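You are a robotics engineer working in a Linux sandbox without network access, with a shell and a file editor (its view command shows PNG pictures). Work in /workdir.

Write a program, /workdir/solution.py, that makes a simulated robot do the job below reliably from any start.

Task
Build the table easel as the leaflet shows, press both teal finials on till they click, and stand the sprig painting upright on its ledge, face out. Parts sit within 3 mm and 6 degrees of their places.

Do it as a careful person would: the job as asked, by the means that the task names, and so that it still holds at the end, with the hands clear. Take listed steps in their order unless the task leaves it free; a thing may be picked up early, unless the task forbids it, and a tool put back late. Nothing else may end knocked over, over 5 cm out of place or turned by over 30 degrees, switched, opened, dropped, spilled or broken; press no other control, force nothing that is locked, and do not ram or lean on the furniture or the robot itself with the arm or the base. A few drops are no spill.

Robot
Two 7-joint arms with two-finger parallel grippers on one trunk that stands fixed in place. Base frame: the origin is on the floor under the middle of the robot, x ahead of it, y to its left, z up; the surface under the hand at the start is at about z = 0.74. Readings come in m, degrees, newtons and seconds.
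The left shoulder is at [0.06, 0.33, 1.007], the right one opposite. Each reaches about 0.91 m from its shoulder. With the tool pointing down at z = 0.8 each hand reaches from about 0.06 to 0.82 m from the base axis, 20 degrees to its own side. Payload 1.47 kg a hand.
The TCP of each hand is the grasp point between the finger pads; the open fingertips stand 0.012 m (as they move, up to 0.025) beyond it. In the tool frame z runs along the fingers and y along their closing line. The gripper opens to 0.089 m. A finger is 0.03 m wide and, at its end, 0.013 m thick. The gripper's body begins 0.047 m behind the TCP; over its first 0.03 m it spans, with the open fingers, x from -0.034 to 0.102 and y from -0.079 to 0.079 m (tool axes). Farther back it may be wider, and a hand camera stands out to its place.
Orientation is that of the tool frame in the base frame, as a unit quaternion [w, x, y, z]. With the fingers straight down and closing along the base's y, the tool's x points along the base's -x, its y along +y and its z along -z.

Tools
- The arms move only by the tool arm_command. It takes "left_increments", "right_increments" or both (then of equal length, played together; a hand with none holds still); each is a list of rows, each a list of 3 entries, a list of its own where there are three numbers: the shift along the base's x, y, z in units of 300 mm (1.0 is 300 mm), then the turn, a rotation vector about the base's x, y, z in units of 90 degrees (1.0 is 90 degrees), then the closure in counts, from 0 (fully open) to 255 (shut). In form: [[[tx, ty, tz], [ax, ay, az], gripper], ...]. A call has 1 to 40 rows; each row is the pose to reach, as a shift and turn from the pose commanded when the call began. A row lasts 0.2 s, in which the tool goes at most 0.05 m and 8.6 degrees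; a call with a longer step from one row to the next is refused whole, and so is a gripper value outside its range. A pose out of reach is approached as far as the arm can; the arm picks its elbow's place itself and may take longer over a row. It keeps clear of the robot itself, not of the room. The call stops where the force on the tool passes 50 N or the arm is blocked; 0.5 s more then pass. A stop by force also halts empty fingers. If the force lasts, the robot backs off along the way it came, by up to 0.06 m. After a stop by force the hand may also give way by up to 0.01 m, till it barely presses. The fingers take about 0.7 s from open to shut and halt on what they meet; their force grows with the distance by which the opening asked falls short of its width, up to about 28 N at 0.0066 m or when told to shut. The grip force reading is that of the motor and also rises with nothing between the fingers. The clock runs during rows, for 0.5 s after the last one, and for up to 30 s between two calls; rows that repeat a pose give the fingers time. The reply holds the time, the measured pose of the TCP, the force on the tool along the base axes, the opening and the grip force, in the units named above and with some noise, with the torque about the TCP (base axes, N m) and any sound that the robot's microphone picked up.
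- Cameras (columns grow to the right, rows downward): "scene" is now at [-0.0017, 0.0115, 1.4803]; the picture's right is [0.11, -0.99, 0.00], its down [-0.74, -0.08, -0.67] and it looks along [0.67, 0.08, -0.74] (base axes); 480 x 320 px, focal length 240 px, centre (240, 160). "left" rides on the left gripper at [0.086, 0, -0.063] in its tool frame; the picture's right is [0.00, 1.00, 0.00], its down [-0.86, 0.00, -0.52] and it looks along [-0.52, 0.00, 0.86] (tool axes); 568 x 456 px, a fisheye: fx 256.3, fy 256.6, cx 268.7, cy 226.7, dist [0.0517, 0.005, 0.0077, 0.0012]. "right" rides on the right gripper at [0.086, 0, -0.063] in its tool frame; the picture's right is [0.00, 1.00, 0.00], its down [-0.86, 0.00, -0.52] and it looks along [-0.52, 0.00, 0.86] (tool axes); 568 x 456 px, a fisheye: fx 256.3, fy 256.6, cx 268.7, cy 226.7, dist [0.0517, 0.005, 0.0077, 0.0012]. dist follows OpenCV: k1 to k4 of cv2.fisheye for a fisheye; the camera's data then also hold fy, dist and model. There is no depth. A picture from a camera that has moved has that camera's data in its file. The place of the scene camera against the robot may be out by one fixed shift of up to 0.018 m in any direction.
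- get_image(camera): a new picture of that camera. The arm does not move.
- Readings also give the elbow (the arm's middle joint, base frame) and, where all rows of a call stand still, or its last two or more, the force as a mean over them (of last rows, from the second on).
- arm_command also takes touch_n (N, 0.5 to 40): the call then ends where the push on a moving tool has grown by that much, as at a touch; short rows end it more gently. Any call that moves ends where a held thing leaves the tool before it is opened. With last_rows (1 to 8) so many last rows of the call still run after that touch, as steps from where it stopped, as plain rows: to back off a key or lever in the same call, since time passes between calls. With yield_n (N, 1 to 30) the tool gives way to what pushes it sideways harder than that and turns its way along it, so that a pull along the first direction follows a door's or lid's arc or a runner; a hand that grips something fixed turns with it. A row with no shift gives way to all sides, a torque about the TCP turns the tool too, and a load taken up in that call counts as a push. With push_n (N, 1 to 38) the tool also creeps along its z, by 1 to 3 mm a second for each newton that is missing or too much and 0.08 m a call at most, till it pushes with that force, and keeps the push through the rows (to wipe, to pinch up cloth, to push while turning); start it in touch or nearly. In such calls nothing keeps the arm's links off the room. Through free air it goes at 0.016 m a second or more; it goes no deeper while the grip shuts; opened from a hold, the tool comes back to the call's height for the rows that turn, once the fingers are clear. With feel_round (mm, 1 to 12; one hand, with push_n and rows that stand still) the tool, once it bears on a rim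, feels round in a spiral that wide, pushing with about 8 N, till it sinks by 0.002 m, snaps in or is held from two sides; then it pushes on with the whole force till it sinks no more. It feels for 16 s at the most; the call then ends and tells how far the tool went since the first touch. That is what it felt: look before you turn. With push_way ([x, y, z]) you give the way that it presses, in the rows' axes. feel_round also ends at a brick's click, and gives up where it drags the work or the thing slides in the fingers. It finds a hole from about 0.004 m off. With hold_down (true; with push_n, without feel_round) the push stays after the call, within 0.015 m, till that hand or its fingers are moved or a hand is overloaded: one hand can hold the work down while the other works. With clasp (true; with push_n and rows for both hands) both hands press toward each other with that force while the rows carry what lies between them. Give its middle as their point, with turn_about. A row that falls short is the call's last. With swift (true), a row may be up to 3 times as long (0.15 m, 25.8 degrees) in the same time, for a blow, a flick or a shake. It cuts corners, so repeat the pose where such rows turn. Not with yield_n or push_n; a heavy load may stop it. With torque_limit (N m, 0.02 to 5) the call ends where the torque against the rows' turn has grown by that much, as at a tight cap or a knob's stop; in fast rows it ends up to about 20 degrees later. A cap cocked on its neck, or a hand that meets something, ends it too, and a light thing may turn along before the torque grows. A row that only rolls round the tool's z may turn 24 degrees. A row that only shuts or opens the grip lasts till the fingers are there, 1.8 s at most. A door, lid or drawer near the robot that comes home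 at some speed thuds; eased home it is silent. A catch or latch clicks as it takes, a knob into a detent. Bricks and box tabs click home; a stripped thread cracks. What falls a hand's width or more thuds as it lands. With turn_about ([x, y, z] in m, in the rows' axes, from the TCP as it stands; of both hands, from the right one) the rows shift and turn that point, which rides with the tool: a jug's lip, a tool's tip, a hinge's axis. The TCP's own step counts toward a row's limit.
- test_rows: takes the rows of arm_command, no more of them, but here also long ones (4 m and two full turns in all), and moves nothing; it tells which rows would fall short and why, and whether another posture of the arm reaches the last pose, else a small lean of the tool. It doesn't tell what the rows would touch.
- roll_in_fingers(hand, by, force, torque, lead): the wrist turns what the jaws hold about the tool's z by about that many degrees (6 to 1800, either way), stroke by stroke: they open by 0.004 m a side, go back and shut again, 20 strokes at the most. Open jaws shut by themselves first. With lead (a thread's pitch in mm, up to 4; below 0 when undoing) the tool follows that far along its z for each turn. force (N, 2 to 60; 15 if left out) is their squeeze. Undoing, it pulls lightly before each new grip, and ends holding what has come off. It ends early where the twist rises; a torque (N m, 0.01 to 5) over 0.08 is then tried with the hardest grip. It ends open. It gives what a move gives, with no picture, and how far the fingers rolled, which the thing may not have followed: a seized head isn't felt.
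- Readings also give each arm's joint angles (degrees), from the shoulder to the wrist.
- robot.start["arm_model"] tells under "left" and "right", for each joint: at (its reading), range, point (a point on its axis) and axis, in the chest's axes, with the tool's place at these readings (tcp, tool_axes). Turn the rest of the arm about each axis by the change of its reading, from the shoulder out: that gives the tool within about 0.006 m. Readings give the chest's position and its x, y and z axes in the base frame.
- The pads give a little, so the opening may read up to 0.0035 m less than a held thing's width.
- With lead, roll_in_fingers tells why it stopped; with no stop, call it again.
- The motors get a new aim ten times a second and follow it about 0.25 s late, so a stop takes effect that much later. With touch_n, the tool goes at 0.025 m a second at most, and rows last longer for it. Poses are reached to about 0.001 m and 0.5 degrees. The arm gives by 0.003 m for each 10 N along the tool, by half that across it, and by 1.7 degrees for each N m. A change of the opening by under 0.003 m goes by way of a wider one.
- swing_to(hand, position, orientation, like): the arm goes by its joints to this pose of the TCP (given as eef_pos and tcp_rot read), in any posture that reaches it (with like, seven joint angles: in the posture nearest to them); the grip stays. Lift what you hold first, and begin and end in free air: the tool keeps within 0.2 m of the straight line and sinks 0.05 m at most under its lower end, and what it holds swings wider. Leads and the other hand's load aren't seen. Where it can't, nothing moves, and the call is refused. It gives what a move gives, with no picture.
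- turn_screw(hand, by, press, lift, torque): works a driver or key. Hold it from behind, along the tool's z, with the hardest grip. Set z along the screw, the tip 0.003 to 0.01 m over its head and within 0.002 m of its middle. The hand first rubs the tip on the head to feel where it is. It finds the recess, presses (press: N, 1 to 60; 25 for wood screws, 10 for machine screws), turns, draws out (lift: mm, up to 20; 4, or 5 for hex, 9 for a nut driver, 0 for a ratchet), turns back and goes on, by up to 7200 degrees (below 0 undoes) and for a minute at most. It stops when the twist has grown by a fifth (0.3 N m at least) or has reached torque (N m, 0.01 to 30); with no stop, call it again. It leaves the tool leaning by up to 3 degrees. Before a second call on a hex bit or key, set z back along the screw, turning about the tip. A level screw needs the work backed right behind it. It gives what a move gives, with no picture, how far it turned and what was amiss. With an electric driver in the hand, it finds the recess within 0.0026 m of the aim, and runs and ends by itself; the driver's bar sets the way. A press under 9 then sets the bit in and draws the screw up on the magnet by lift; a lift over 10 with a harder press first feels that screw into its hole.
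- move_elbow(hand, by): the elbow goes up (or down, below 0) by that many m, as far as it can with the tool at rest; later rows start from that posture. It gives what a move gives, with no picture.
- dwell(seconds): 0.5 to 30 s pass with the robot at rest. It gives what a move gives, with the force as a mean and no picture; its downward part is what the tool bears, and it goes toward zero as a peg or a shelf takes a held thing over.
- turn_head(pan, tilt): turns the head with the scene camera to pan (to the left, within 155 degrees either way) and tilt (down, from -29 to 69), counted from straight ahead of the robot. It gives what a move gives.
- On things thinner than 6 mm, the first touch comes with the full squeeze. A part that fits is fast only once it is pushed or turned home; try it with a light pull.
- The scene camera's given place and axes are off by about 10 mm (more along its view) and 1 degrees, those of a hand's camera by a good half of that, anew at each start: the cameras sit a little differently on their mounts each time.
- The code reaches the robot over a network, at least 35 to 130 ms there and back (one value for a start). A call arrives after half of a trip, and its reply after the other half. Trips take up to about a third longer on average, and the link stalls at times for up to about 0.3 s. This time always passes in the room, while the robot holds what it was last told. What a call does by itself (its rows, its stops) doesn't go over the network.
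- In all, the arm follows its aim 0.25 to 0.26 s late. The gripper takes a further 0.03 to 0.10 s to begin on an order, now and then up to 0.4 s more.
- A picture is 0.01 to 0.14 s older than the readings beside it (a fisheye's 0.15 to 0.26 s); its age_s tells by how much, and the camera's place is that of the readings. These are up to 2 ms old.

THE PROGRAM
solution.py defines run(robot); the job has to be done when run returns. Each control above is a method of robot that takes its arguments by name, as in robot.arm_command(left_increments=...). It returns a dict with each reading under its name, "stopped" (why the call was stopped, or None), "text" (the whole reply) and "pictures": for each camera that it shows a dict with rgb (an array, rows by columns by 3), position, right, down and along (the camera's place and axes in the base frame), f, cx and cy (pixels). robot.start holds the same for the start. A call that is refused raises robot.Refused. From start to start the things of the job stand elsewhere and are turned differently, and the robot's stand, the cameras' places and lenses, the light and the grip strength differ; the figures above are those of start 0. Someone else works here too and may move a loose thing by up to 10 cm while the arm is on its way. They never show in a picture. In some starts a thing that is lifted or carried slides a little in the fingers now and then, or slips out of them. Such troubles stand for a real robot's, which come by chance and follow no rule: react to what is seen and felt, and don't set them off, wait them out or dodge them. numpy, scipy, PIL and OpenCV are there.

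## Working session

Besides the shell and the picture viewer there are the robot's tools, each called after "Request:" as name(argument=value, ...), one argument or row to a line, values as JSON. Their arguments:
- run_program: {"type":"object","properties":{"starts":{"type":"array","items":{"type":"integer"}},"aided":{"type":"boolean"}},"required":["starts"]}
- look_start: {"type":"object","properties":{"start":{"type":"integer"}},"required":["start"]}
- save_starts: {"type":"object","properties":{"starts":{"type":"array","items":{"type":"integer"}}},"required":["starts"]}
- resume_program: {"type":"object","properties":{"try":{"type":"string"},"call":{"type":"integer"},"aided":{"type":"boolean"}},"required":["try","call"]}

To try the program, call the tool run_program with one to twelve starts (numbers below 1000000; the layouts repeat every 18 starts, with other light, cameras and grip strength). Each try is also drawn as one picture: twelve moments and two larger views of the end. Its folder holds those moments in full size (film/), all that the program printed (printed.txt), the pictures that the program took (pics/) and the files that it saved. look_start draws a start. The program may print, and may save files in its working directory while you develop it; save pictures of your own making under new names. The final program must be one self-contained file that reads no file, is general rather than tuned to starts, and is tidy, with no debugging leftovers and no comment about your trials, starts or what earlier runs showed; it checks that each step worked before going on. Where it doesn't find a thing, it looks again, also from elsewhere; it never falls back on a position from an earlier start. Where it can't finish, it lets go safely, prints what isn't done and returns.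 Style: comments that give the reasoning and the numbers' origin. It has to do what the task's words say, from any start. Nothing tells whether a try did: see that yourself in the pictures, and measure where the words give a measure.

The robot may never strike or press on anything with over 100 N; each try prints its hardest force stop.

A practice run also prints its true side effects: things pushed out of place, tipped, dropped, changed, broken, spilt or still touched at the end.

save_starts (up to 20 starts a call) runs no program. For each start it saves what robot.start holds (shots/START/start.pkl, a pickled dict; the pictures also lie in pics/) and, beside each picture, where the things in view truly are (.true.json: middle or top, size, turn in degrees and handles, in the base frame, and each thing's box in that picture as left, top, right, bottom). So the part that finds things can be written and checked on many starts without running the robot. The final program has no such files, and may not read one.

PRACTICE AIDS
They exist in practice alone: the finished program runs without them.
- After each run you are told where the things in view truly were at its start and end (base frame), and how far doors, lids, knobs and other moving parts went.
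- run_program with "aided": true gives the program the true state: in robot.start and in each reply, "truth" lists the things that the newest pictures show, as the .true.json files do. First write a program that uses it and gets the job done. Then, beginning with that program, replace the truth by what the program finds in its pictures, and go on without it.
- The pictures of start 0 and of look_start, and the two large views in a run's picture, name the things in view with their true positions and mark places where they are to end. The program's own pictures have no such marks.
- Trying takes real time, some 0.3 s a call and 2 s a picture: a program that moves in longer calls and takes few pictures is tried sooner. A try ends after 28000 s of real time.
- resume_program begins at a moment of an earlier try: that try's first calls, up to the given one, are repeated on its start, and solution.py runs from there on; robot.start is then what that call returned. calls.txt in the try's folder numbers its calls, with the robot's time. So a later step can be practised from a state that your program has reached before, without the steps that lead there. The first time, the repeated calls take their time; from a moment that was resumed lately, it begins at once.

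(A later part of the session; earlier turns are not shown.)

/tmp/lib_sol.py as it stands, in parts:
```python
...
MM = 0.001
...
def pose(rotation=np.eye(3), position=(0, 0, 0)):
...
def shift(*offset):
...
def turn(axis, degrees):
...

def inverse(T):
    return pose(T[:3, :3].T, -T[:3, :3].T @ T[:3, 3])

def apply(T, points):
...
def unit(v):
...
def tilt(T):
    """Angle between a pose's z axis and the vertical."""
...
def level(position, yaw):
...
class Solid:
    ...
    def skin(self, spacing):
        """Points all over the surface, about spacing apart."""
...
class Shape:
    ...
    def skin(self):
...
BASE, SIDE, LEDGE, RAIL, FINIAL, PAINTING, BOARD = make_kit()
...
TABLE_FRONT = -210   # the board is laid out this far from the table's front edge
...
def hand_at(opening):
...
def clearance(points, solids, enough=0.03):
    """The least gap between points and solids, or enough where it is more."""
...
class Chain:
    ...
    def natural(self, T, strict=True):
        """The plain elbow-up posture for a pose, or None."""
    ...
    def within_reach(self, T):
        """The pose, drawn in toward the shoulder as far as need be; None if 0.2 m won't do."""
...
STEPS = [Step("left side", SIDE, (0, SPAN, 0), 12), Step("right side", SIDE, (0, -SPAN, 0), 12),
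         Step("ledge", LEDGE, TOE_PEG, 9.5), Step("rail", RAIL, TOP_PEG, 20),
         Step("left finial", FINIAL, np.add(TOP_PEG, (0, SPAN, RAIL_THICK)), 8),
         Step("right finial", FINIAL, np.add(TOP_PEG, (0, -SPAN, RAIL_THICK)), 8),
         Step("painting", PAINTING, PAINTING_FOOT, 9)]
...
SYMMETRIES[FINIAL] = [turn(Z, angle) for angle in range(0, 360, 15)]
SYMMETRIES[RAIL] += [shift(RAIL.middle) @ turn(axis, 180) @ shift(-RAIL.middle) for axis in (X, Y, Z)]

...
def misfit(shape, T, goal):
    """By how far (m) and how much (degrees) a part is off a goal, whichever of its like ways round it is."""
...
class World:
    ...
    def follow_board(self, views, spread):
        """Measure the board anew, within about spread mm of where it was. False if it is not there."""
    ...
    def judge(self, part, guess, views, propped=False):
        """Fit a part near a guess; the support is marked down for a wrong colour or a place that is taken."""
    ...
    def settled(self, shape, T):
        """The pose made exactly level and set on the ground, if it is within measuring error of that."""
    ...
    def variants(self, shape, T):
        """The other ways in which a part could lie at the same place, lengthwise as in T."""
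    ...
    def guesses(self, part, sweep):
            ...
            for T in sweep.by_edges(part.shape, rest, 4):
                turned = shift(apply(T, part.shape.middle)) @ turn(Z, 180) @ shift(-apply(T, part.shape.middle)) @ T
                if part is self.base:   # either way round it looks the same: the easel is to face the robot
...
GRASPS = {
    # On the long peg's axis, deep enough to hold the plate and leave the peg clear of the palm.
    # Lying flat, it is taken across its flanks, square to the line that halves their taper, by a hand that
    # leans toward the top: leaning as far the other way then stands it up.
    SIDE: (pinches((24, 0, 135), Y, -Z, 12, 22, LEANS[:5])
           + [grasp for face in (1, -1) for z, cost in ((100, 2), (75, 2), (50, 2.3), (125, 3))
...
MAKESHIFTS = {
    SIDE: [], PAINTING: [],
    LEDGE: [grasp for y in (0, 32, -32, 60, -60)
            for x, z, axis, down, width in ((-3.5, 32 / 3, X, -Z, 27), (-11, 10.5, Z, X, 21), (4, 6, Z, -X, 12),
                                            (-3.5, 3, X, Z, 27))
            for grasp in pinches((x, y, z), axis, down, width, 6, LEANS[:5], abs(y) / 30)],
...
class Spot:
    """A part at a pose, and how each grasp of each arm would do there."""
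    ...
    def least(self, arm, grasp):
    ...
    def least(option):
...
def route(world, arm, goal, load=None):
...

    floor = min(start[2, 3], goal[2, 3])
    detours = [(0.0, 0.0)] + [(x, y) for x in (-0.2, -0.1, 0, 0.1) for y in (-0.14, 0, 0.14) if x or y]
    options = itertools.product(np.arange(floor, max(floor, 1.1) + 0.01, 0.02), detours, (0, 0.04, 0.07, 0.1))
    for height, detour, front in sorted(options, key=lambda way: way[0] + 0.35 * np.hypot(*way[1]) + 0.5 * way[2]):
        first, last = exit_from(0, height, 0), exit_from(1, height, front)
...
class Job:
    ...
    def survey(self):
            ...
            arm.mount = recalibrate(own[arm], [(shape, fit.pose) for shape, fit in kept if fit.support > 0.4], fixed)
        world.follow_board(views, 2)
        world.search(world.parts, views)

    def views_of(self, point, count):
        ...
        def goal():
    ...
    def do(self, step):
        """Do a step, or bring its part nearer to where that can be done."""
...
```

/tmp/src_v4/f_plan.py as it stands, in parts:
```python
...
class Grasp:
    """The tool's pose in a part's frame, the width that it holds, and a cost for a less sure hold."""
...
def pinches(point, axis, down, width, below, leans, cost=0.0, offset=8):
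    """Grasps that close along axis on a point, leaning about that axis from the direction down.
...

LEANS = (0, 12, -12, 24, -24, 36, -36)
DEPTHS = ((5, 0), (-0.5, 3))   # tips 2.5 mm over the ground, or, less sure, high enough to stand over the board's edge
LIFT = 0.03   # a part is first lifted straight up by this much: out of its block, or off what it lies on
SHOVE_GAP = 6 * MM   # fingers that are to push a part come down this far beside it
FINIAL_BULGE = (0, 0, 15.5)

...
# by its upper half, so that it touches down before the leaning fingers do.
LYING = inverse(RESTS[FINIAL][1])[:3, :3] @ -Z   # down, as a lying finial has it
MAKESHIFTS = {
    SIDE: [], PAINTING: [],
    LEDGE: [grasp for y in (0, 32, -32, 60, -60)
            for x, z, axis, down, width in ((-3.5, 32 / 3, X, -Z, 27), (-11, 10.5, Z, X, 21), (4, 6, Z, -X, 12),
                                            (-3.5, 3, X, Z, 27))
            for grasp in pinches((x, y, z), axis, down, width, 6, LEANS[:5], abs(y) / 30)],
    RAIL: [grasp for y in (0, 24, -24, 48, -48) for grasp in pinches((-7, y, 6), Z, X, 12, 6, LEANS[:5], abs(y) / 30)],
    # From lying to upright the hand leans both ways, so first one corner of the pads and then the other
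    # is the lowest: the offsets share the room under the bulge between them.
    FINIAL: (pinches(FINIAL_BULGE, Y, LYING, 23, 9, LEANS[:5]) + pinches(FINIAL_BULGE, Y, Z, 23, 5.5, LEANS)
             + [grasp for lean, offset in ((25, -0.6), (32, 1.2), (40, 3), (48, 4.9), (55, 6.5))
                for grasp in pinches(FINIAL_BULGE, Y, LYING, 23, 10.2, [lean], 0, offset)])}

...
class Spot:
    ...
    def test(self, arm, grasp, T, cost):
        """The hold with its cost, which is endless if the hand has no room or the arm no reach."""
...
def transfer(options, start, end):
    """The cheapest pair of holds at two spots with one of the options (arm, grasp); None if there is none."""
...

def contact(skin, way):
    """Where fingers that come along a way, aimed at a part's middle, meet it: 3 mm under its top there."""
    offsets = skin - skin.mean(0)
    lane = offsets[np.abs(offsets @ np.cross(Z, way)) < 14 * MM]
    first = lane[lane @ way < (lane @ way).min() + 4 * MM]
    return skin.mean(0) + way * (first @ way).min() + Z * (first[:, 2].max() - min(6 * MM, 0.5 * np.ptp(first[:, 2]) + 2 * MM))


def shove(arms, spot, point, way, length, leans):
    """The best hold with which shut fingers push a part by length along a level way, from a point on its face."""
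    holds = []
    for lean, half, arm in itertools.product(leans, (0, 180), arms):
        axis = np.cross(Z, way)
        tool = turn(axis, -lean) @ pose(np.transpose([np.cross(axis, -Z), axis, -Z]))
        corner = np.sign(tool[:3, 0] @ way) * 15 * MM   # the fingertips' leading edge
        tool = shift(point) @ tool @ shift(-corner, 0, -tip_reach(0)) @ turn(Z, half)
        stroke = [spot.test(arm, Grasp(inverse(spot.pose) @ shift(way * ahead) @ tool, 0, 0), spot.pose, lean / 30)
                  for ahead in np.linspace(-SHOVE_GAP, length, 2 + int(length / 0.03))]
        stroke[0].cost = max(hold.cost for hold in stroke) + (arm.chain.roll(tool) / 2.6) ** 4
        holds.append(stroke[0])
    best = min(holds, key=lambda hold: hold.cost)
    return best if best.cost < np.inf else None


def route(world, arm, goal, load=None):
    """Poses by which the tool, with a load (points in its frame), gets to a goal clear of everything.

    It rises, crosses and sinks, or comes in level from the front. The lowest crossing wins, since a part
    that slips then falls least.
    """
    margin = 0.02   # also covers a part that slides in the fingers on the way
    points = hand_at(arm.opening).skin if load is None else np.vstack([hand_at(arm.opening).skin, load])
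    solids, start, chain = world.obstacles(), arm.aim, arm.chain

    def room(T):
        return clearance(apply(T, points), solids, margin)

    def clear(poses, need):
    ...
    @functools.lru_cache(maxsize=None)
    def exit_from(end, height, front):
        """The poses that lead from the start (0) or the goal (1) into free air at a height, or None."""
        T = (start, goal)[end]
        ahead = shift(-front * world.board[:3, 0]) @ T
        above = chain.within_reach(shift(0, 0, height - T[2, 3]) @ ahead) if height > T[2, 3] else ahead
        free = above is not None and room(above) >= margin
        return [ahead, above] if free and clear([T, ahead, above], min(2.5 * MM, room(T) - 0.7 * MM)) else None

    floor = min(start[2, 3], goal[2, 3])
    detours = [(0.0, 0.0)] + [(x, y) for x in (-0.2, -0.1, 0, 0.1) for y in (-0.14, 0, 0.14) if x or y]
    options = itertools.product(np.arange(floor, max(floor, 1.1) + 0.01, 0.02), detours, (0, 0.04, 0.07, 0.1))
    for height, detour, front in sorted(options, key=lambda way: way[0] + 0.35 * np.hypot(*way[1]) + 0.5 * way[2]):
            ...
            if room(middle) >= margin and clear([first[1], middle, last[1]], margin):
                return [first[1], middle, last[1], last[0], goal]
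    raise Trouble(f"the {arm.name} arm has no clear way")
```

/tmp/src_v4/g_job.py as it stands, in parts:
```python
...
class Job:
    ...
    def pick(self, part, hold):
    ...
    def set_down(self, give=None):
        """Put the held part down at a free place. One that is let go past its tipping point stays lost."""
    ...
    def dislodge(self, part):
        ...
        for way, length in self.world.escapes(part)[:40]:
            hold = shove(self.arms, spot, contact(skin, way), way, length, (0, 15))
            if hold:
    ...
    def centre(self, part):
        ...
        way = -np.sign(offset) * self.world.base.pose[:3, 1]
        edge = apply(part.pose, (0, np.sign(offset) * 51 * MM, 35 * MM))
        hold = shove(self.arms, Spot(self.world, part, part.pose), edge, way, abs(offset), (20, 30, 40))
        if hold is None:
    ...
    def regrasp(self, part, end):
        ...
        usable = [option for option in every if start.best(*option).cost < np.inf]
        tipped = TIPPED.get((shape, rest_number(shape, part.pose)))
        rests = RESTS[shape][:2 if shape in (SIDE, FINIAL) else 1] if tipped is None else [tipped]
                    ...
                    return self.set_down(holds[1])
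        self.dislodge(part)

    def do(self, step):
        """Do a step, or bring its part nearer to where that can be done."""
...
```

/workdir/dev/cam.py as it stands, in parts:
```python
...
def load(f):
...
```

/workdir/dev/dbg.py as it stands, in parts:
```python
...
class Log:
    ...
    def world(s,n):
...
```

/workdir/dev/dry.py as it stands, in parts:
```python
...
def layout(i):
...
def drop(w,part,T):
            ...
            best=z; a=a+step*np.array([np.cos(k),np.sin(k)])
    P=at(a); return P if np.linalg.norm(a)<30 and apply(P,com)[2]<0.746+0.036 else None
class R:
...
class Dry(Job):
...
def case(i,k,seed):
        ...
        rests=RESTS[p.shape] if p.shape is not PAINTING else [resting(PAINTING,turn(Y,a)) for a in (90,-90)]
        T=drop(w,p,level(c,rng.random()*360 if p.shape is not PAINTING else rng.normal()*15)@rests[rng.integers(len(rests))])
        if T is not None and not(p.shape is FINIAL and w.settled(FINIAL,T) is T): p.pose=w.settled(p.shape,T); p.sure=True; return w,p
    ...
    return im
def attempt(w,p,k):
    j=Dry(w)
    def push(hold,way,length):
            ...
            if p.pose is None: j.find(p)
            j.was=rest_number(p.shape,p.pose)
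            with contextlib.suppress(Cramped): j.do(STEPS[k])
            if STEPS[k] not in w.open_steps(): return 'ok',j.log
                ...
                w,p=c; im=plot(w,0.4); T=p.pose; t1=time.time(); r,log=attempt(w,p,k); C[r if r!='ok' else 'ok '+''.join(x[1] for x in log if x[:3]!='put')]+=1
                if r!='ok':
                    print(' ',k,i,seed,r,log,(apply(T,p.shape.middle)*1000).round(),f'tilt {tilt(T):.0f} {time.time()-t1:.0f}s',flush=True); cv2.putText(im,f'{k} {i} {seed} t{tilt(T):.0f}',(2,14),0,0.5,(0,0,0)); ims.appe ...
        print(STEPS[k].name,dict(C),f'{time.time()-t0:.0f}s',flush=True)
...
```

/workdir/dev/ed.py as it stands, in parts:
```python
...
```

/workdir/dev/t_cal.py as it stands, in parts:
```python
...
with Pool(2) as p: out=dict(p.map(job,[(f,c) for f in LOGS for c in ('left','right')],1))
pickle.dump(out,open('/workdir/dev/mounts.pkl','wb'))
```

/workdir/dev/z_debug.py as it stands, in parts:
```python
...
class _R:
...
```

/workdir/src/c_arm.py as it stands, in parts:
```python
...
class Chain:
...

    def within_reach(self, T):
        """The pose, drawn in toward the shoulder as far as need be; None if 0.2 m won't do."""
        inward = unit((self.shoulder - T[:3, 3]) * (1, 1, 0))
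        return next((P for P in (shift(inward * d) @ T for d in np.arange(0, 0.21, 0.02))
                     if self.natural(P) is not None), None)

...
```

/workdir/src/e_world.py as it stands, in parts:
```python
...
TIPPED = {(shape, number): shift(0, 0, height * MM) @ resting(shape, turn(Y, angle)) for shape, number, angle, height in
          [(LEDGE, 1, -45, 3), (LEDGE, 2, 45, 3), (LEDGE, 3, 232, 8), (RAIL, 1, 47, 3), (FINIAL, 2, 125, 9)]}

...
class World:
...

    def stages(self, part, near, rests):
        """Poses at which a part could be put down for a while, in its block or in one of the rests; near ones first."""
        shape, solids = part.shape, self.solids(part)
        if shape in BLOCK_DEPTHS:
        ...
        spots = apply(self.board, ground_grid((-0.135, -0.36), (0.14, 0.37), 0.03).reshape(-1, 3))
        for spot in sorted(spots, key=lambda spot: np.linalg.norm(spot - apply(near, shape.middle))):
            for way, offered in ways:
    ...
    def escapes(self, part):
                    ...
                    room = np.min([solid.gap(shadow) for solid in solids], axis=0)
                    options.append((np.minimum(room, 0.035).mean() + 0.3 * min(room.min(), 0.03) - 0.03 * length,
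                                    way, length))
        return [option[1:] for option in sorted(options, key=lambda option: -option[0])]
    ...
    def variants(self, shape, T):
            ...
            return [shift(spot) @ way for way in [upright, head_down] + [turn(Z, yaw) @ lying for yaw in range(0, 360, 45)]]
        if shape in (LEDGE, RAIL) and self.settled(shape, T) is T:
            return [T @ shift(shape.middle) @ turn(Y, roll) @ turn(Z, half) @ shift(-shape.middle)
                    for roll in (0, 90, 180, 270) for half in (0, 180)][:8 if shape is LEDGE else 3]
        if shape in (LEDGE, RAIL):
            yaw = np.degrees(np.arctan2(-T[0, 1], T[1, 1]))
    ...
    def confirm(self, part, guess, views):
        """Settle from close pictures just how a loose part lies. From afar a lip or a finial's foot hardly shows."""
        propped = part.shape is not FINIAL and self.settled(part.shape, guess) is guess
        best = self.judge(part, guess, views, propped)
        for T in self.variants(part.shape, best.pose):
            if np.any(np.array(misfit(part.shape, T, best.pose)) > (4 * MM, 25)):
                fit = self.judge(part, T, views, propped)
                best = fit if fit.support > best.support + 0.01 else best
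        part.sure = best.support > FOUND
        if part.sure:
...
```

```bash
cd /workdir; cat > /tmp/e1.py <<'E'
import sys,re; sys.path.insert(0,'/workdir/dev')
from ed import sub
sub('e','''        if shape in (LEDGE, RAIL) and self.settled(shape, T) is T:
            return [T @ shift(shape.middle) @ turn(Y, roll) @ turn(Z, half) @ shift(-shape.middle)
                    for roll in (0, 90, 180, 270) for half in (0, 180)][:8 if shape is LEDGE else 3]
''','')
sub('e','''        propped = part.shape is not FINIAL and self.settled(part.shape, guess) is guess
        best = self.judge(part, guess, views, propped)
        for T in self.variants(part.shape, best.pose):
            if np.any(np.array(misfit(part.shape, T, best.pose)) > (4 * MM, 25)):
                fit = self.judge(part, T, views, propped)
                best = fit if fit.support > best.support + 0.01 else best
''','''        shape = part.shape
        propped = shape is not FINIAL and tilt(guess) > 1 and self.settled(shape, guess) is guess
        best = self.judge(part, guess, views, propped)
        others = [(T, False) for T in self.variants(shape, best.pose)]
        if propped and shape in (LEDGE, RAIL):
            others += [(best.pose @ about(shape.middle, turn(Y, roll) @ turn(Z, half)), True)
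                       for roll in (0, 90, 180, 270) for half in (0, 180)]
        for T, aslant in others:
            if aslant != propped or np.any(np.array(misfit(shape, T, best.pose)) > (4 * MM, 25)):
                fit = self.judge(part, T, views, aslant)
                best = fit if fit.support > best.support + 0.01 else best
''')
sub('a','''def inverse(T):''','''def about(point, T):
    """The motion T, made about a point in place of the origin."""
    return shift(point) @ T @ shift(-np.asarray(point))


def inverse(T):''')
sub('e','shift(RAIL.middle) @ turn(axis, 180) @ shift(-RAIL.middle)','about(RAIL.middle, turn(axis, 180))')
sub('e','shift(apply(T, part.shape.middle)) @ turn(Z, 180) @ shift(-apply(T, part.shape.middle)) @ T','about(apply(T, part.shape.middle), turn(Z, 180)) @ T')
sub('f','''    floor = min(start[2, 3], goal[2, 3])
''','''    def cost(option):
        height, detour, front = option
        centre = (0, 0, 0) if load is None else load.mean(0)
        a, b = (apply(inverse(world.table) @ T, centre)[0] for T in (start, goal))
        foremost = min(b - front, (a + b - front) / 2 + detour[0])
        brink = max(TABLE_FRONT * MM + 0.09 - foremost, 0) * (load is not None)   # what fell off the table would be lost
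        return height + 0.35 * np.hypot(*detour) + 0.5 * front + 3 * brink

    floor = min(start[2, 3], goal[2, 3])
''')
sub('f','sorted(options, key=lambda way: way[0] + 0.35 * np.hypot(*way[1]) + 0.5 * way[2])','sorted(options, key=cost)')
sub('f','''        centre = (0, 0, 0) if load is None else load.mean(0)
        a, b = (apply(inverse(world.table) @ T, centre)[0] for T in (start, goal))
        foremost = min(b - front, (a + b - front) / 2 + detour[0])
''','''        foremost = min(last_x - front, (first_x + last_x - front) / 2 + detour[0])
''')
sub('f','''    floor = min(start[2, 3], goal[2, 3])
''','''    first_x, last_x = (apply(inverse(world.table) @ T, (points if load is None else load).mean(0))[0] for T in (start, goal))
    floor = min(start[2, 3], goal[2, 3])
''')
sub('g','''        world.follow_board(views, 2)
''','''        world.follow_board(views, 2)
        world.table = world.board
''')
E
python3 /tmp/e1.py; cat > /tmp/r1.py <<'E'
import sys; sys.path.insert(0,'/workdir/dev')
from dry import *
import lib_sol as S
for i in (0,3,8,12,16):
    w=layout(i); j=Dry(w); r0=route
    def rt(world,arm,goal,load=None):
        ps=r0(world,arm,goal,load)
        if load is not None: print('  ',j.load.part.name,[tuple((apply(inverse(w.board)@T,load.mean(0))*1000).round().astype(int).tolist()) for T in ps[:4]])
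        return ps
    S.route=rt; print(i)
    for step in STEPS: j.do(step)
E
python3 /tmp/r1.py
```

```text
0
   side [(-52, 190, 122), (-52, 116, 122), (-52, 42, 122), (-52, 42, 108)]
   side [(-52, -190, 122), (-52, -116, 122), (-52, -42, 122), (-52, -42, 108)]
   ledge [(74, 298, 218), (-11, 146, 218), (-96, 0, 218), (-96, 0, 80)]
   rail [(70, -135, 56), (-118, -207, 136), (-107, 0, 216), (-107, 0, 216)]
   finial [(-153, -38, 82), (-130, 2, 152), (-106, 42, 223), (-106, 42, 223)]
   finial [(116, 196, 122), (-95, 217, 172), (-106, -42, 223), (-106, -42, 223)]
   painting [(74, -280, 165), (-112, -140, 165), (-98, 0, 165), (-98, 0, 134)]
3
   side [(-53, 190, 122), (-52, 116, 122), (-52, 42, 122), (-52, 42, 108)]
   side [(-52, -190, 122), (-52, -116, 122), (-52, -42, 122), (-52, -42, 108)]
   ledge [(-53, 367, 218), (-75, 182, 218), (-96, 0, 218), (-96, 0, 80)]
   rail [(138, 311, 36), (-84, 295, 126), (-107, 0, 216), (-107, 0, 216)]
   finial [(-73, 112, 222), (-54, 77, 222), (-36, 42, 223), (-36, 42, 223)]
   finial [(152, -268, 142), (-42, -295, 182), (-36, -42, 223), (-36, -42, 223)]
   painting [(74, -280, 165), (-112, -140, 165), (-98, 0, 165), (-98, 0, 134)]
8
   side [(-52, 190, 122), (-52, 116, 122), (-52, 42, 122), (-52, 42, 108)]
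   side [(-52, -190, 122), (-52, -116, 122), (-52, -42, 122), (-52, -42, 108)]
   ledge [(-48, 290, 218), (-72, 144, 218), (-96, 0, 218), (-96, 0, 80)]
   rail [(-81, -119, 56), (-102, -191, 136), (-137, 0, 216), (-137, 0, 216)]
   finial [(-174, 4, 116), (-125, 23, 169), (-76, 42, 223), (-76, 42, 223)]
   finial [(-61, -276, 62), (-83, -159, 142), (-106, -42, 223), (-106, -42, 223)]
   painting [(74, -280, 165), (-112, -140, 165), (-98, 0, 165), (-98, 0, 134)]
12
   side [(-53, 190, 122), (-52, 116, 122), (-52, 42, 122), (-52, 42, 108)]
   side [(-52, -190, 122), (-52, -116, 122), (-52, -42, 122), (-52, -42, 108)]
   ledge [(133, 313, 218), (18, 153, 218), (-96, 0, 218), (-96, 0, 80)]
   rail [(77, -62, 216), (21, -31, 216), (-35, 0, 216), (-35, 0, 216)]
   finial [(-2, 313, 42), (-54, 317, 132), (-106, 42, 223), (-106, 42, 223)]
   finial [(-172, -327, 56), (-124, -185, 139), (-76, -42, 223), (-76, -42, 223)]
   painting [(74, -280, 165), (-112, -140, 165), (-98, 0, 165), (-98, 0, 134)]
16
   side [(-53, 190, 122), (-52, 116, 122), (-52, 42, 122), (-52, 42, 108)]
   side [(-52, -190, 122), (-52, -116, 122), (-52, -42, 122), (-52, -42, 108)]
   ledge [(-4, 347, 218), (-50, 174, 218), (-96, 0, 218), (-96, 0, 80)]
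   rail [(67, 41, 216), (15, 20, 216), (-37, 0, 216), (-37, 0, 216)]
   finial [(-116, -116, 62), (-111, -177, 142), (-106, 42, 223), (-106, 42, 223)]
   finial [(-119, 347, 82), (-112, 153, 152), (-106, -42, 223), (-106, -42, 223)]
   painting [(74, -280, 165), (-112, -140, 165), (-98, 0, 165), (-98, 0, 134)]
```

```bash
cd /workdir; python3 - <<'E'
import sys; sys.path.insert(0,'/workdir/dev')
from ed import sub
sub('f','TABLE_FRONT * MM + 0.09 - foremost','TABLE_FRONT * MM + 0.13 - foremost')
sub('f','+ 3 * brink','+ 1.5 * brink')
E
cd dev; (timeout 560 python3 dry.py 23 1 > /tmp/o1 & sleep 3; timeout 550 python3 dry.py 5 2 > /tmp/o2; wait); cat /tmp/o1 /tmp/o2
```

```text
  2 8 0 the left arm has no clear way [] [444. 268. 768.] tilt 155 6s
  2 12 0 loop ['push', 'push', 'push', 'push', 'push', 'push', 'push'] [600. 248. 753.] tilt 156 5s
  2 16 0 loop ['push', 'push', 'push', 'push', 'push', 'pick27', 'put53', 'ttip', 'pick0', 'put45', 'ttip'] [575. 271. 753.] tilt 156 5s
ledge {'ok i': 4, 'ok iti': 7, 'ok ititi': 2, 'the left arm has no clear way': 1, 'loop': 2, 'ok ii': 1, 'ok itii': 1} 82s
  3 0 0 the rail cannot be taken where it lies [] [648. 123. 774.] tilt 90 6s
  3 1 0 loop ['push', 'push', 'push', 'push', 'push', 'push', 'push'] [708.  95. 759.] tilt 102 91s
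  3 2 0 loop ['push', 'push', 'push', 'push', 'push', 'push', 'push'] [577.  36. 758.] tilt 90 133s
  3 3 0 loop ['push', 'push', 'push', 'push', 'push', 'push', 'push'] [690.  49. 758.] tilt 90 108s
  3 5 0 the rail cannot be taken where it lies [] [602. -30. 770.] tilt 83 3s
  3 7 0 loop ['push', 'push', 'push', 'push', 'push', 'push', 'push'] [556.   3. 769.] tilt 87 108s
  3 8 0 the rail cannot be taken where it lies [] [491.  51. 776.] tilt 90 8s
  3 9 0 the rail cannot be taken where it lies [] [566.  -4. 758.] tilt 90 3s
  5 1 0 the left arm has no clear way ['pick36'] [637. 120. 758.] tilt 180 6s
  5 1 1 the finial cannot be taken where it lies [] [720. -22. 757.] tilt 80 2s
  5 2 0 the finial cannot be taken where it lies ['pick36', 'put28', 'ttip', 'push'] [480.  48. 758.] tilt 180 11s
  5 3 0 the right arm has no clear way [] [ 715. -273.  758.] tilt 0 3s
  5 5 0 the finial cannot be taken where it lies ['pick36', 'put28', 'ttip', 'push'] [508. 126. 758.] tilt 180 10s
  5 6 0 ends high ['push'] [441. 207. 757.] tilt 80 3s
  5 9 1 the finial cannot be taken where it lies ['pick36', 'put28', 'ttip', 'push'] [ 654. -192.  758.] tilt 180 7s
  5 10 0 the finial cannot be taken where it lies [] [525.  36. 776.] tilt 180 4s
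  5 13 0 the left arm has no clear way ['pick36'] [496.  21. 776.] tilt 0 11s
  5 15 1 loop ['pick0', 'put55', 'ttip', 'push', 'push', 'push', 'push', 'push', 'push'] [435.  31. 758.] tilt 180 17s
  5 17 0 the finial cannot be taken where it lies [] [ 625. -130.  757.] tilt 80 3s
right finial {'ok itiii': 8, 'the left arm has no clear way': 2, 'the finial cannot be taken where it lies': 6, 'ok uiii': 1, 'the right arm has no clear way': 1, 'ok i': 9, 'ok uii': 1, 'ok itii': 2, 'ends high': 1, 'ok iii': 2, 'ok ii': 2, 'loop': 1} 386s
```

```bash
cd /workdir/dev; cat > /tmp/d1.py <<'E'
import sys; sys.path.insert(0,'/workdir/dev')
from dry import *
for i,k,seed in ((12,2,0),(16,2,0),(8,2,0),(2,3,0),(9,3,0),(1,5,1),(17,5,0),(10,5,0)):
    w,p=case(i,k,seed); j=Dry(w); st=Spot(w,p,p.pose); every=list(itertools.product(j.arms,GRASPS[p.shape]+MAKESHIFTS[p.shape]))
    us=[o for o in every if st.best(*o).cost<np.inf]; print(i,k,seed,p.name,rest_number(p.shape,p.pose),'usable',len(us),'of',len(every),'steep ok',sum(st.least(*o)<np.inf for o in every))
    tp=TIPPED.get((p.shape,rest_number(p.shape,p.pose)))
    if tp is not None:
        sp=[Spot(w,p,T) for T in itertools.islice(w.stages(p,p.pose,[tp]),16)]
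        print('   give ok',[sum(s.best(*o).cost<np.inf for o in every) for s in sp],'both',[sum(s.best(*o).cost<np.inf for o in us) for s in sp])
E
python3 /tmp/d1.py; cd ..; python3 - <<'E'
import cv2,numpy as np
a=[cv2.imread(f'/tmp/dry{k}.png') for k in ('23','5')]; w=max(x.shape[1] for x in a)
cv2.imwrite('/tmp/a.png',np.vstack([np.pad(x,((0,0),(0,w-x.shape[1]),(0,0))) for x in a]))
E
```

```text
12 2 0 ledge 3 usable 0 of 568 steep ok 100
   give ok [np.int64(42), np.int64(19), np.int64(43), np.int64(24), np.int64(37), np.int64(29), np.int64(29), np.int64(12), np.int64(20), np.int64(21), np.int64(38), np.int64(17), np.int64(39), np.int64(38), np.int64(9), np.int64(19)] both [0, 0, 0, 0, 0, 0, 0, 0, 0, 0, 0, 0, 0, 0, 0, 0]
16 2 0 ledge 3 usable 0 of 568 steep ok 100
   give ok [np.int64(90), np.int64(30), np.int64(91), np.int64(49), np.int64(39), np.int64(40), np.int64(48), np.int64(37), np.int64(56), np.int64(62), np.int64(38), np.int64(36), np.int64(38), np.int64(32), np.int64(41), np.int64(16)] both [0, 0, 0, 0, 0, 0, 0, 0, 0, 0, 0, 0, 0, 0, 0, 0]
8 2 0 ledge 3 usable 8 of 568 steep ok 100
   give ok [np.int64(9), np.int64(29), np.int64(22), np.int64(97), np.int64(51), np.int64(25), np.int64(61), np.int64(36), np.int64(13), np.int64(9), np.int64(34), np.int64(38), np.int64(28), np.int64(99), np.int64(69), np.int64(74)] both [0, 0, 0, 0, 0, 0, np.int64(1), 0, 0, 0, 0, 0, np.int64(1), np.int64(1), 0, np.int64(5)]
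2 3 0 rail 1 usable 46 of 380 steep ok 100
   give ok [0, 0, 0, 0, 0, 0, 0, 0, 0, 0, 0, 0, 0, 0, 0, 0] both [0, 0, 0, 0, 0, 0, 0, 0, 0, 0, 0, 0, 0, 0, 0, 0]
9 3 0 rail 1 usable 0 of 380 steep ok 100
   give ok [0, 0, 0, 0, 0, 0, 0, 0, 0, 0, 0, 0, 0, 0, 0, 0] both [0, 0, 0, 0, 0, 0, 0, 0, 0, 0, 0, 0, 0, 0, 0, 0]
1 5 1 finial 1 usable 0 of 116 steep ok 64
17 5 0 finial 1 usable 0 of 116 steep ok 64
10 5 0 finial 2 usable 0 of 116 steep ok 28
   give ok [np.int64(8), np.int64(22), np.int64(16), np.int64(10), np.int64(2), np.int64(8), np.int64(6), np.int64(8), 0, np.int64(6), np.int64(4), np.int64(4), 0, np.int64(6), np.int64(4), 0] both [0, 0, 0, 0, 0, 0, 0, 0, 0, 0, 0, 0, 0, 0, 0, 0][ WARN:0@0.019] global loadsave.cpp:275 findDecoder imread_('/tmp/dry23.png'): can't open/read file: check file path/integrity
Traceback (most recent call last):
  File "<stdin>", line 2, in <module>
  File "<stdin>", line 2, in <genexpr>
AttributeError: 'NoneType' object has no attribute 'shape'
```

View /tmp/a.png

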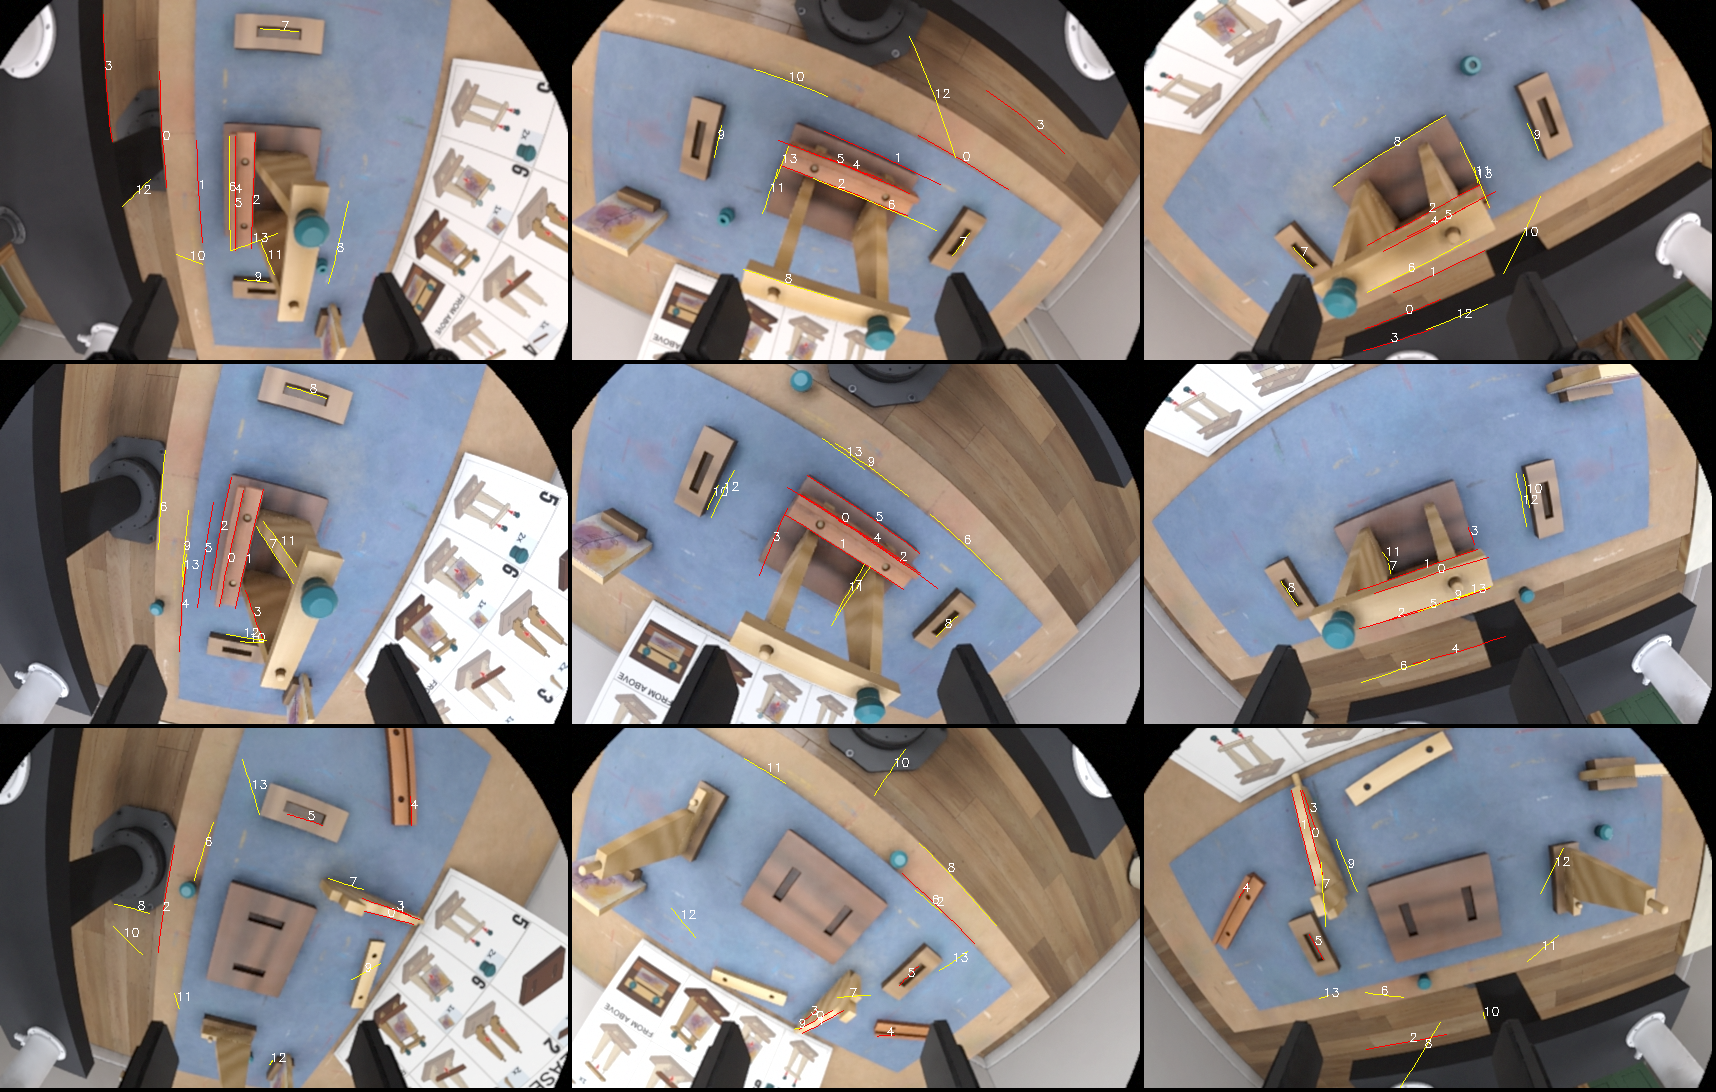

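View /tmp/dry5.png

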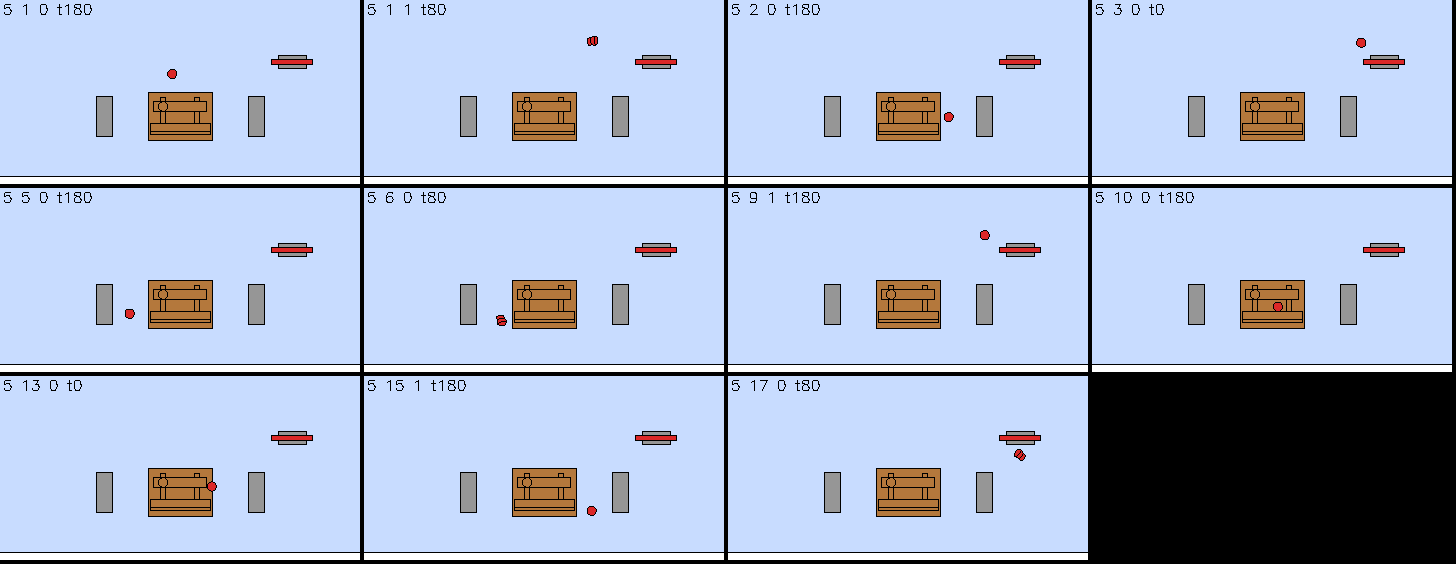

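```bash
cd /workdir; cat > /tmp/e1.py <<'E'
import sys,re; sys.path.insert(0,'/workdir/dev')
from ed import sub
# ---- grasps
sub('f','''LYING = inverse(RESTS[FINIAL][1])[:3, :3] @ -Z   # down, as a lying finial has it
MAKESHIFTS = {
    SIDE: [], PAINTING: [],
    LEDGE: [grasp for y in (0, 32, -32, 60, -60)
            for x, z, axis, down, width in ((-3.5, 32 / 3, X, -Z, 27), (-11, 10.5, Z, X, 21), (4, 6, Z, -X, 12),
                                            (-3.5, 3, X, Z, 27))
            for grasp in pinches((x, y, z), axis, down, width, 6, LEANS[:5], abs(y) / 30)],
''','''LYING = inverse(RESTS[FINIAL][1])[:3, :3] @ -Z   # down, as a lying finial has it
ASKEW = turn(Y, 6)[:3, :3]   # an overturned ledge lies aslant: pads quite flush with it would meet the ground
MAKESHIFTS = {
    # On one of its edges, or leaning on something: by the plate, from all round.
    SIDE: [grasp for x, z, leans in ((24, 135, (36, 48, 60, 75, 90, 110)), (24, 135, (-36, -48, -60, -75, -90, -110)),
                                     (4, 70, (-30, -45, -60, -75, -90, -110, -130)), (30, 70, (30, 45, 60, 75, 90, 110, 130)))
           for lean in leans for grasp in pinches((x, 0, z), Y, apply(turn(Y, lean), -Z), 12, 12, [0])],
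    PAINTING: [],
    LEDGE: [grasp for y in (0, 32, -32, 60, -60)
            for x, z, axis, down, width in ((-3.5, 32 / 3, X, -Z, 27), (-11, 10.5, Z, X, 21), (4, 6, Z, -X, 12),
                                            (-3.5, -0.5, ASKEW @ X, ASKEW @ Z, 27.5))
            for grasp in pinches((x, y, z), axis, down, width, 6, LEANS, abs(y) / 30)],
''')
sub('f','pinches((-7, y, 6), Z, X, 12, 6, LEANS[:5], abs(y) / 30)','pinches((-7, y, 6), Z, X, 12, 6, LEANS, abs(y) / 30)')
sub('f','''    FINIAL: (pinches(FINIAL_BULGE, Y, LYING, 23, 9, LEANS[:5]) + pinches(FINIAL_BULGE, Y, Z, 23, 5.5, LEANS)
''','''    FINIAL: (pinches(FINIAL_BULGE, Y, LYING, 23, 9, LEANS) + pinches(FINIAL_BULGE, Y, LYING, 23, 4, LEANS[:5], 1)
             + pinches(FINIAL_BULGE, Y, Z, 23, 5.5, STEEP) + pinches(FINIAL_BULGE, Y, -Z, 23, 10, STEEP[7:])
             + pinches((0, 0, 11.5), Z, X, 23, 3.5, (0, 15, -15, 30, -30, 45, -45), 1)   # by its two ends
''')
sub('f','''LEANS = (0, 12, -12, 24, -24, 36, -36)
''','''LEANS = (0, 12, -12, 24, -24, 36, -36)
STEEP = LEANS + (48, -48, 58, -58)
''')
sub('e','(LEDGE, 3, 232, 8), (RAIL, 1, 47, 3)','(LEDGE, 3, 233, 12), (RAIL, 1, 47, 8)')
# ---- stages
sub('e','''    def stages(self, part, near, rests):
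        """Poses at which a part could be put down for a while, in its block or in one of the rests; near ones first."""
''','''    def elbow_room(self, spot, solids):
        """How far a spot on the ground is from tall things and from the table's edge; 0.13 m is all that a hand needs."""
        brink = apply(inverse(self.table), spot)[0] - TABLE_FRONT * MM
        return min(clearance(spot + np.outer((0.06, 0.1, 0.14, 0.18), Z), solids, 0.13), brink + 0.02)

    def stages(self, part, near, rests):
        """Poses at which a part could be put down for a while, in its block or in one of the rests; handy ones first."""
''')
sub('e','''        for spot in sorted(spots, key=lambda spot: np.linalg.norm(spot - apply(near, shape.middle))):''','''        middle = apply(near, shape.middle)
        for spot in sorted(spots, key=lambda spot: 0.25 * np.linalg.norm(spot - middle) - self.elbow_room(spot, solids)):''')
sub('e','''                    options.append((np.minimum(room, 0.035).mean() + 0.3 * min(room.min(), 0.03) - 0.03 * length,
                                    way, length))''','''                    options.append((np.minimum(room, 0.035).mean() + 0.3 * min(room.min(), 0.03) - 0.03 * length
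                                    + 0.2 * self.elbow_room(shadow.mean(0), solids), way, length))''')
# ---- shove
s=open('/workdir/src/f_plan.py').read(); i=s.index('def contact('); j=s.index('def route(')
s=s[:i]+'''def contact(skin, way):
    """Where fingers that come along a way, aimed at a part's middle, meet it, and how low they reach there."""
    offsets = skin - skin.mean(0)
    lane = offsets[np.abs(offsets @ np.cross(Z, way)) < 14 * MM]
    first = lane[lane @ way < (lane @ way).min() + 4 * MM]
    return skin.mean(0) + way * (first @ way).min() + Z * (first[:, 2].max() - min(8 * MM, 0.5 * np.ptp(first[:, 2]) + 3 * MM))


def shove(arms, spot, point, way, length, leans, overlap=8 * MM):
    """A hold with which shut fingers push a part by length along a level way, or None.

    Their lowest overlap meets the part just over a point. Leans (backwards, sideways) are tried in their order.
    """
    across, pads = np.cross(Z, way), np.vstack([pad.skin(2 * MM) for pad in hand_at(0).solids[:2]])
    upright = pose(np.transpose([np.cross(across, -Z), across, -Z]))
    for back, aside in leans:
        holds = []
        for quarter, arm in itertools.product((0, 90, 180, 270), arms):
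            tool = turn(way, aside) @ turn(across, -back) @ upright @ turn(Z, quarter)
            tips = apply(tool, pads)
            tips = tips[tips[:, 2] < tips[:, 2].min() + overlap]
            tool = shift(point - way * (tips @ way).max() - across * (tips @ across).mean() - Z * tips[:, 2].min()) @ tool
            stroke = []
            for ahead in np.linspace(-SHOVE_GAP, length, 2 + int(length / 0.03)):
                grasp = Grasp(inverse(spot.pose) @ shift(way * ahead) @ tool, 0, 0)
                stroke.append(spot.test(arm, grasp, spot.pose, (arm.chain.roll(tool) / 2.6) ** 4 + quarter % 180 / 90))
                if stroke[-1].cost == np.inf:
                    break
            stroke[0].cost = max(hold.cost for hold in stroke)
            holds.append(stroke[0])
        best = min(holds, key=lambda hold: hold.cost)
        if best.cost < np.inf:
            return best
    return None


'''+s[j:]
open('/workdir/src/f_plan.py','w').write(s)
sub('f','''FINIAL_BULGE = (0, 0, 15.5)''','''SHOVE_LEANS = sorted(itertools.product((0, 22, -22, 45, -45), repeat=2), key=lambda pair: np.hypot(*pair))[:-4]
FINIAL_BULGE = (0, 0, 15.5)''')
sub('g','way, length, (0, 15))','way, length, SHOVE_LEANS)')
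sub('g','''51 * MM, 35 * MM))
        hold = shove(self.arms, Spot(self.world, part, part.pose), edge, way, abs(offset), (20, 30, 40))''','''51 * MM, 25 * MM))
        leans = [(20, 0), (30, 0), (40, 0)]
        hold = shove(self.arms, Spot(self.world, part, part.pose), edge, way, abs(offset), leans, overlap=0.025)''')
# ---- route
sub('f','''    def exit_from(end, height, front):
        """The poses that lead from the start (0) or the goal (1) into free air at a height, or None."""
        T = (start, goal)[end]
        ahead = shift(-front * world.board[:3, 0]) @ T
        above = chain.within_reach(shift(0, 0, height - T[2, 3]) @ ahead) if height > T[2, 3] else ahead
        free = above is not None and room(above) >= margin
        return [ahead, above] if free and clear([T, ahead, above], min(2.5 * MM, room(T) - 0.7 * MM)) else None
''','''    def exit_from(end, height, front):
        """The poses that lead from the start (0) or the goal (1) into free air at a height, or None."""
        T = (start, goal)[end]
        for back, righting in itertools.product((0, 0.04, 0.08), (0, 0.6) if tilt(T) < 160 else (0,)):
            ahead = shift(-front * world.board[:3, 0]) @ T @ shift(0, 0, -back)
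            above = pose(turn(unit(np.cross(T[:3, 2], -Z)), righting * (180 - tilt(T)))[:3, :3] @ T[:3, :3], ahead[:3, 3])
            above = chain.within_reach(shift(0, 0, max(height - ahead[2, 3], 0)) @ above, strict=False)
            if above is not None and room(above) >= margin and clear([T, ahead, above], min(2.5 * MM, room(T) - 0.7 * MM)):
                return ahead, above
        return None
''')
sub('f','return [first[1], middle, last[1], last[0], goal]','return [*first, middle, *last[::-1], goal]')
sub('c','''    def within_reach(self, T):''','''    def within_reach(self, T, strict=True):''')
sub('c','''                     if self.natural(P) is not None), None)''','''                     if self.natural(P, strict or d > 0) is not None), None)''')
sub('c','''        return next((P for P in (shift(inward * d) @ T for d in np.arange(0, 0.21, 0.02))
                     if self.natural(P, strict or d > 0) is not None), None)''','''        return next((P for P in (shift(inward * d) @ T for d in np.arange(0, 0.21, 0.02))
                     if self.natural(P) is not None), None)''')
sub('c','''    def within_reach(self, T, strict=True):''','''    def within_reach(self, T):''')
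sub('f','''            above = chain.within_reach(shift(0, 0, max(height - ahead[2, 3], 0)) @ above, strict=False)
''','''            above = chain.within_reach(shift(0, 0, height - ahead[2, 3]) @ above) if height > ahead[2, 3] else above
''')
# ---- regrasp
s=open('/workdir/src/g_job.py').read(); i=s.index('        tipped = TIPPED.get('); j=s.index('        self.dislodge(part)\n\n    def do(')
s=s[:i]+'''        number = rest_number(shape, part.pose)
        tipped = TIPPED.get((shape, number))

        def stages(rest):
            return [Spot(world, part, T) for T in itertools.islice(world.stages(part, part.pose, [rest]), 80 * bool(usable))]

        def ready(stage):
            return tipped is not None or transfer(firm, stage, end)

        goals, halts = stages(RESTS[shape][0] if tipped is None else tipped), stages(RESTS[shape][number])
        best_goals = functools.cache(lambda: list(itertools.islice(filter(ready, goals), 8)))
        for options, leads_on in ((goals, ready), (halts * (tipped is None), ready),
                                  (halts, lambda stage: any(transfer(every, stage, goal) for goal in best_goals()))):
            for stage in options:
                holds = transfer(usable, start, stage)
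                if holds and leads_on(stage):
                    self.pick(part, holds[0])
                    return self.set_down(holds[1])
'''+s[j:]
open('/workdir/src/g_job.py','w').write(s)
E
python3 /tmp/e1.py; cd dev; python3 /tmp/d1.py | sed 's/np.int64//g'; python3 --version
```

```text
12 2 0 ledge 3 usable 50 of 728 steep ok 140
   give ok [(40), (54), 0, (29), (51), (17), (34), 0, (46), (1), (18), (9), (27), (39), (45), (56)] both [0, 0, 0, 0, 0, 0, 0, 0, 0, (1), 0, 0, 0, (10), 0, (24)]
16 2 0 ledge 3 usable 50 of 728 steep ok 140
   give ok [(86), (35), (37), (46), (99), (48), (58), (1), (43), (26), (36), (27), (25), (50), (43), (58)] both [(22), 0, 0, 0, (7), (9), 0, (1), 0, (9), 0, 0, 0, 0, 0, 0]
8 2 0 ledge 3 usable 36 of 728 steep ok 140
   give ok [(90), (68), (67), (27), (66), (55), (47), (38), (68), (73), (31), (39), (21), (12), (46), (34)] both [(8), 0, 0, 0, (7), 0, 0, 0, (2), (3), 0, 0, 0, 0, 0, 0]
2 3 0 rail 1 usable 48 of 420 steep ok 140
   give ok [(28), (20), (62), (2), (22), (2), (36), (36), (4), (4), (14), (4), (36), (12), (204), (208)] both [(16), 0, (6), 0, (6), 0, (4), (2), 0, 0, 0, 0, (16), 0, (26), (46)]
9 3 0 rail 1 usable 4 of 420 steep ok 140
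   give ok [0, 0, (46), (32), (32), (42), (50), (50), (174), (170), (180), (182), (62), (76), (66), (30)] both [0, 0, (2), 0, 0, (4), 0, (2), (2), (2), 0, (4), (2), 0, 0, 0]
1 5 1 finial 1 usable 8 of 204 steep ok 152
17 5 0 finial 1 usable 5 of 204 steep ok 152
10 5 0 finial 2 usable 0 of 204 steep ok 44
   give ok [(55), (58), (72), (64), (64), (54), (60), (51), (8), (39), (38), (16), (17), (50), (51), (22)] both [0, 0, 0, 0, 0, 0, 0, 0, 0, 0, 0, 0, 0, 0, 0, 0]
Python 3.13.15
```

```bash
cd /workdir/dev; python3 - <<'E'
s=open('dry.py').read()
s=s.replace("        T=drop(w,p,level(c,","        if p.shape is SIDE: rests=rests+[resting(SIDE,turn(Y,a)) for a in (94.2,-111)]\n        T=drop(w,p,level(c,")
s=s.replace("apply(P,com)[2]<0.746+0.036","apply(P,com)[2]<0.746+0.05")
s=s.replace("def attempt(w,p,k):\n    j=Dry(w)","def attempt(w,p,k):\n    j=Dry(w)")
s=s.replace("""            j.was=rest_number(p.shape,p.pose)
            with contextlib.suppress(Cramped): j.do(STEPS[k])""","""            j.was=rest_number(p.shape,p.pose)
            with contextlib.suppress(Cramped): j.do(STEPS[k])""")
s=s.replace("if r!='ok':\n","if r!='ok' or time.time()-t1>60:\n")
open('dry.py','w').write(s)
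E
(timeout 1500 python3 dry.py 230 1 > /tmp/o1 2>&1 & sleep 3; timeout 1500 python3 dry.py 5 2 > /tmp/o2 2>&1; wait); cat /tmp/o1 /tmp/o2
```

```text
ledge {'ok i': 4, 'ok iti': 8, 'ok ititi': 5, 'ok ii': 1} 121s
  3 5 0 the rail cannot be taken where it lies [] [602. -30. 770.] tilt 83 13s
  3 8 0 the right arm has no clear way ['pick36', 'put54', 'ttip'] [491.  51. 776.] tilt 90 12s
rail {'ok iti': 10, 'ok i': 6, 'the rail cannot be taken where it lies': 1, 'the right arm has no clear way': 1} 140s
  0 0 0 loop ['push', 'push', 'push', 'push', 'push', 'push', 'push'] [637. 158. 772.] tilt 108 19s
  0 1 0 loop ['push', 'push', 'push', 'push', 'push', 'push', 'push'] [582. 238. 773.] tilt 120 24s
  0 2 0 the side cannot be taken where it lies ['push'] [452. 277. 772.] tilt 108 8s
  0 6 0 loop ['push', 'push', 'push', 'push', 'push', 'push', 'push'] [586.  57. 765.] tilt 114 26s
  0 9 0 loop ['push', 'push', 'push', 'push', 'push', 'push', 'push'] [497. -37. 773.] tilt 107 24s
  0 15 0 loop ['push', 'push', 'push', 'push', 'push', 'push', 'push'] [526. 150. 775.] tilt 120 19s
left side {'loop': 5, 'the side cannot be taken where it lies': 1, 'ok i': 12} 148s
  5 0 0 the left arm has no clear way ['pick0', 'put55', 'ttip'] [669. 223. 758.] tilt 180 22s
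  5 1 1 the right arm has no clear way ['pick18', 'put18'] [720. -22. 757.] tilt 80 27s
  5 10 0 the finial cannot be taken where it lies [] [525.  36. 776.] tilt 180 17s
right finial {'the left arm has no clear way': 1, 'ok itiii': 5, 'the right arm has no clear way': 1, 'ok itii': 9, 'ok iii': 6, 'ok i': 11, 'ok ii': 2, 'the finial cannot be taken where it lies': 1} 552s
```

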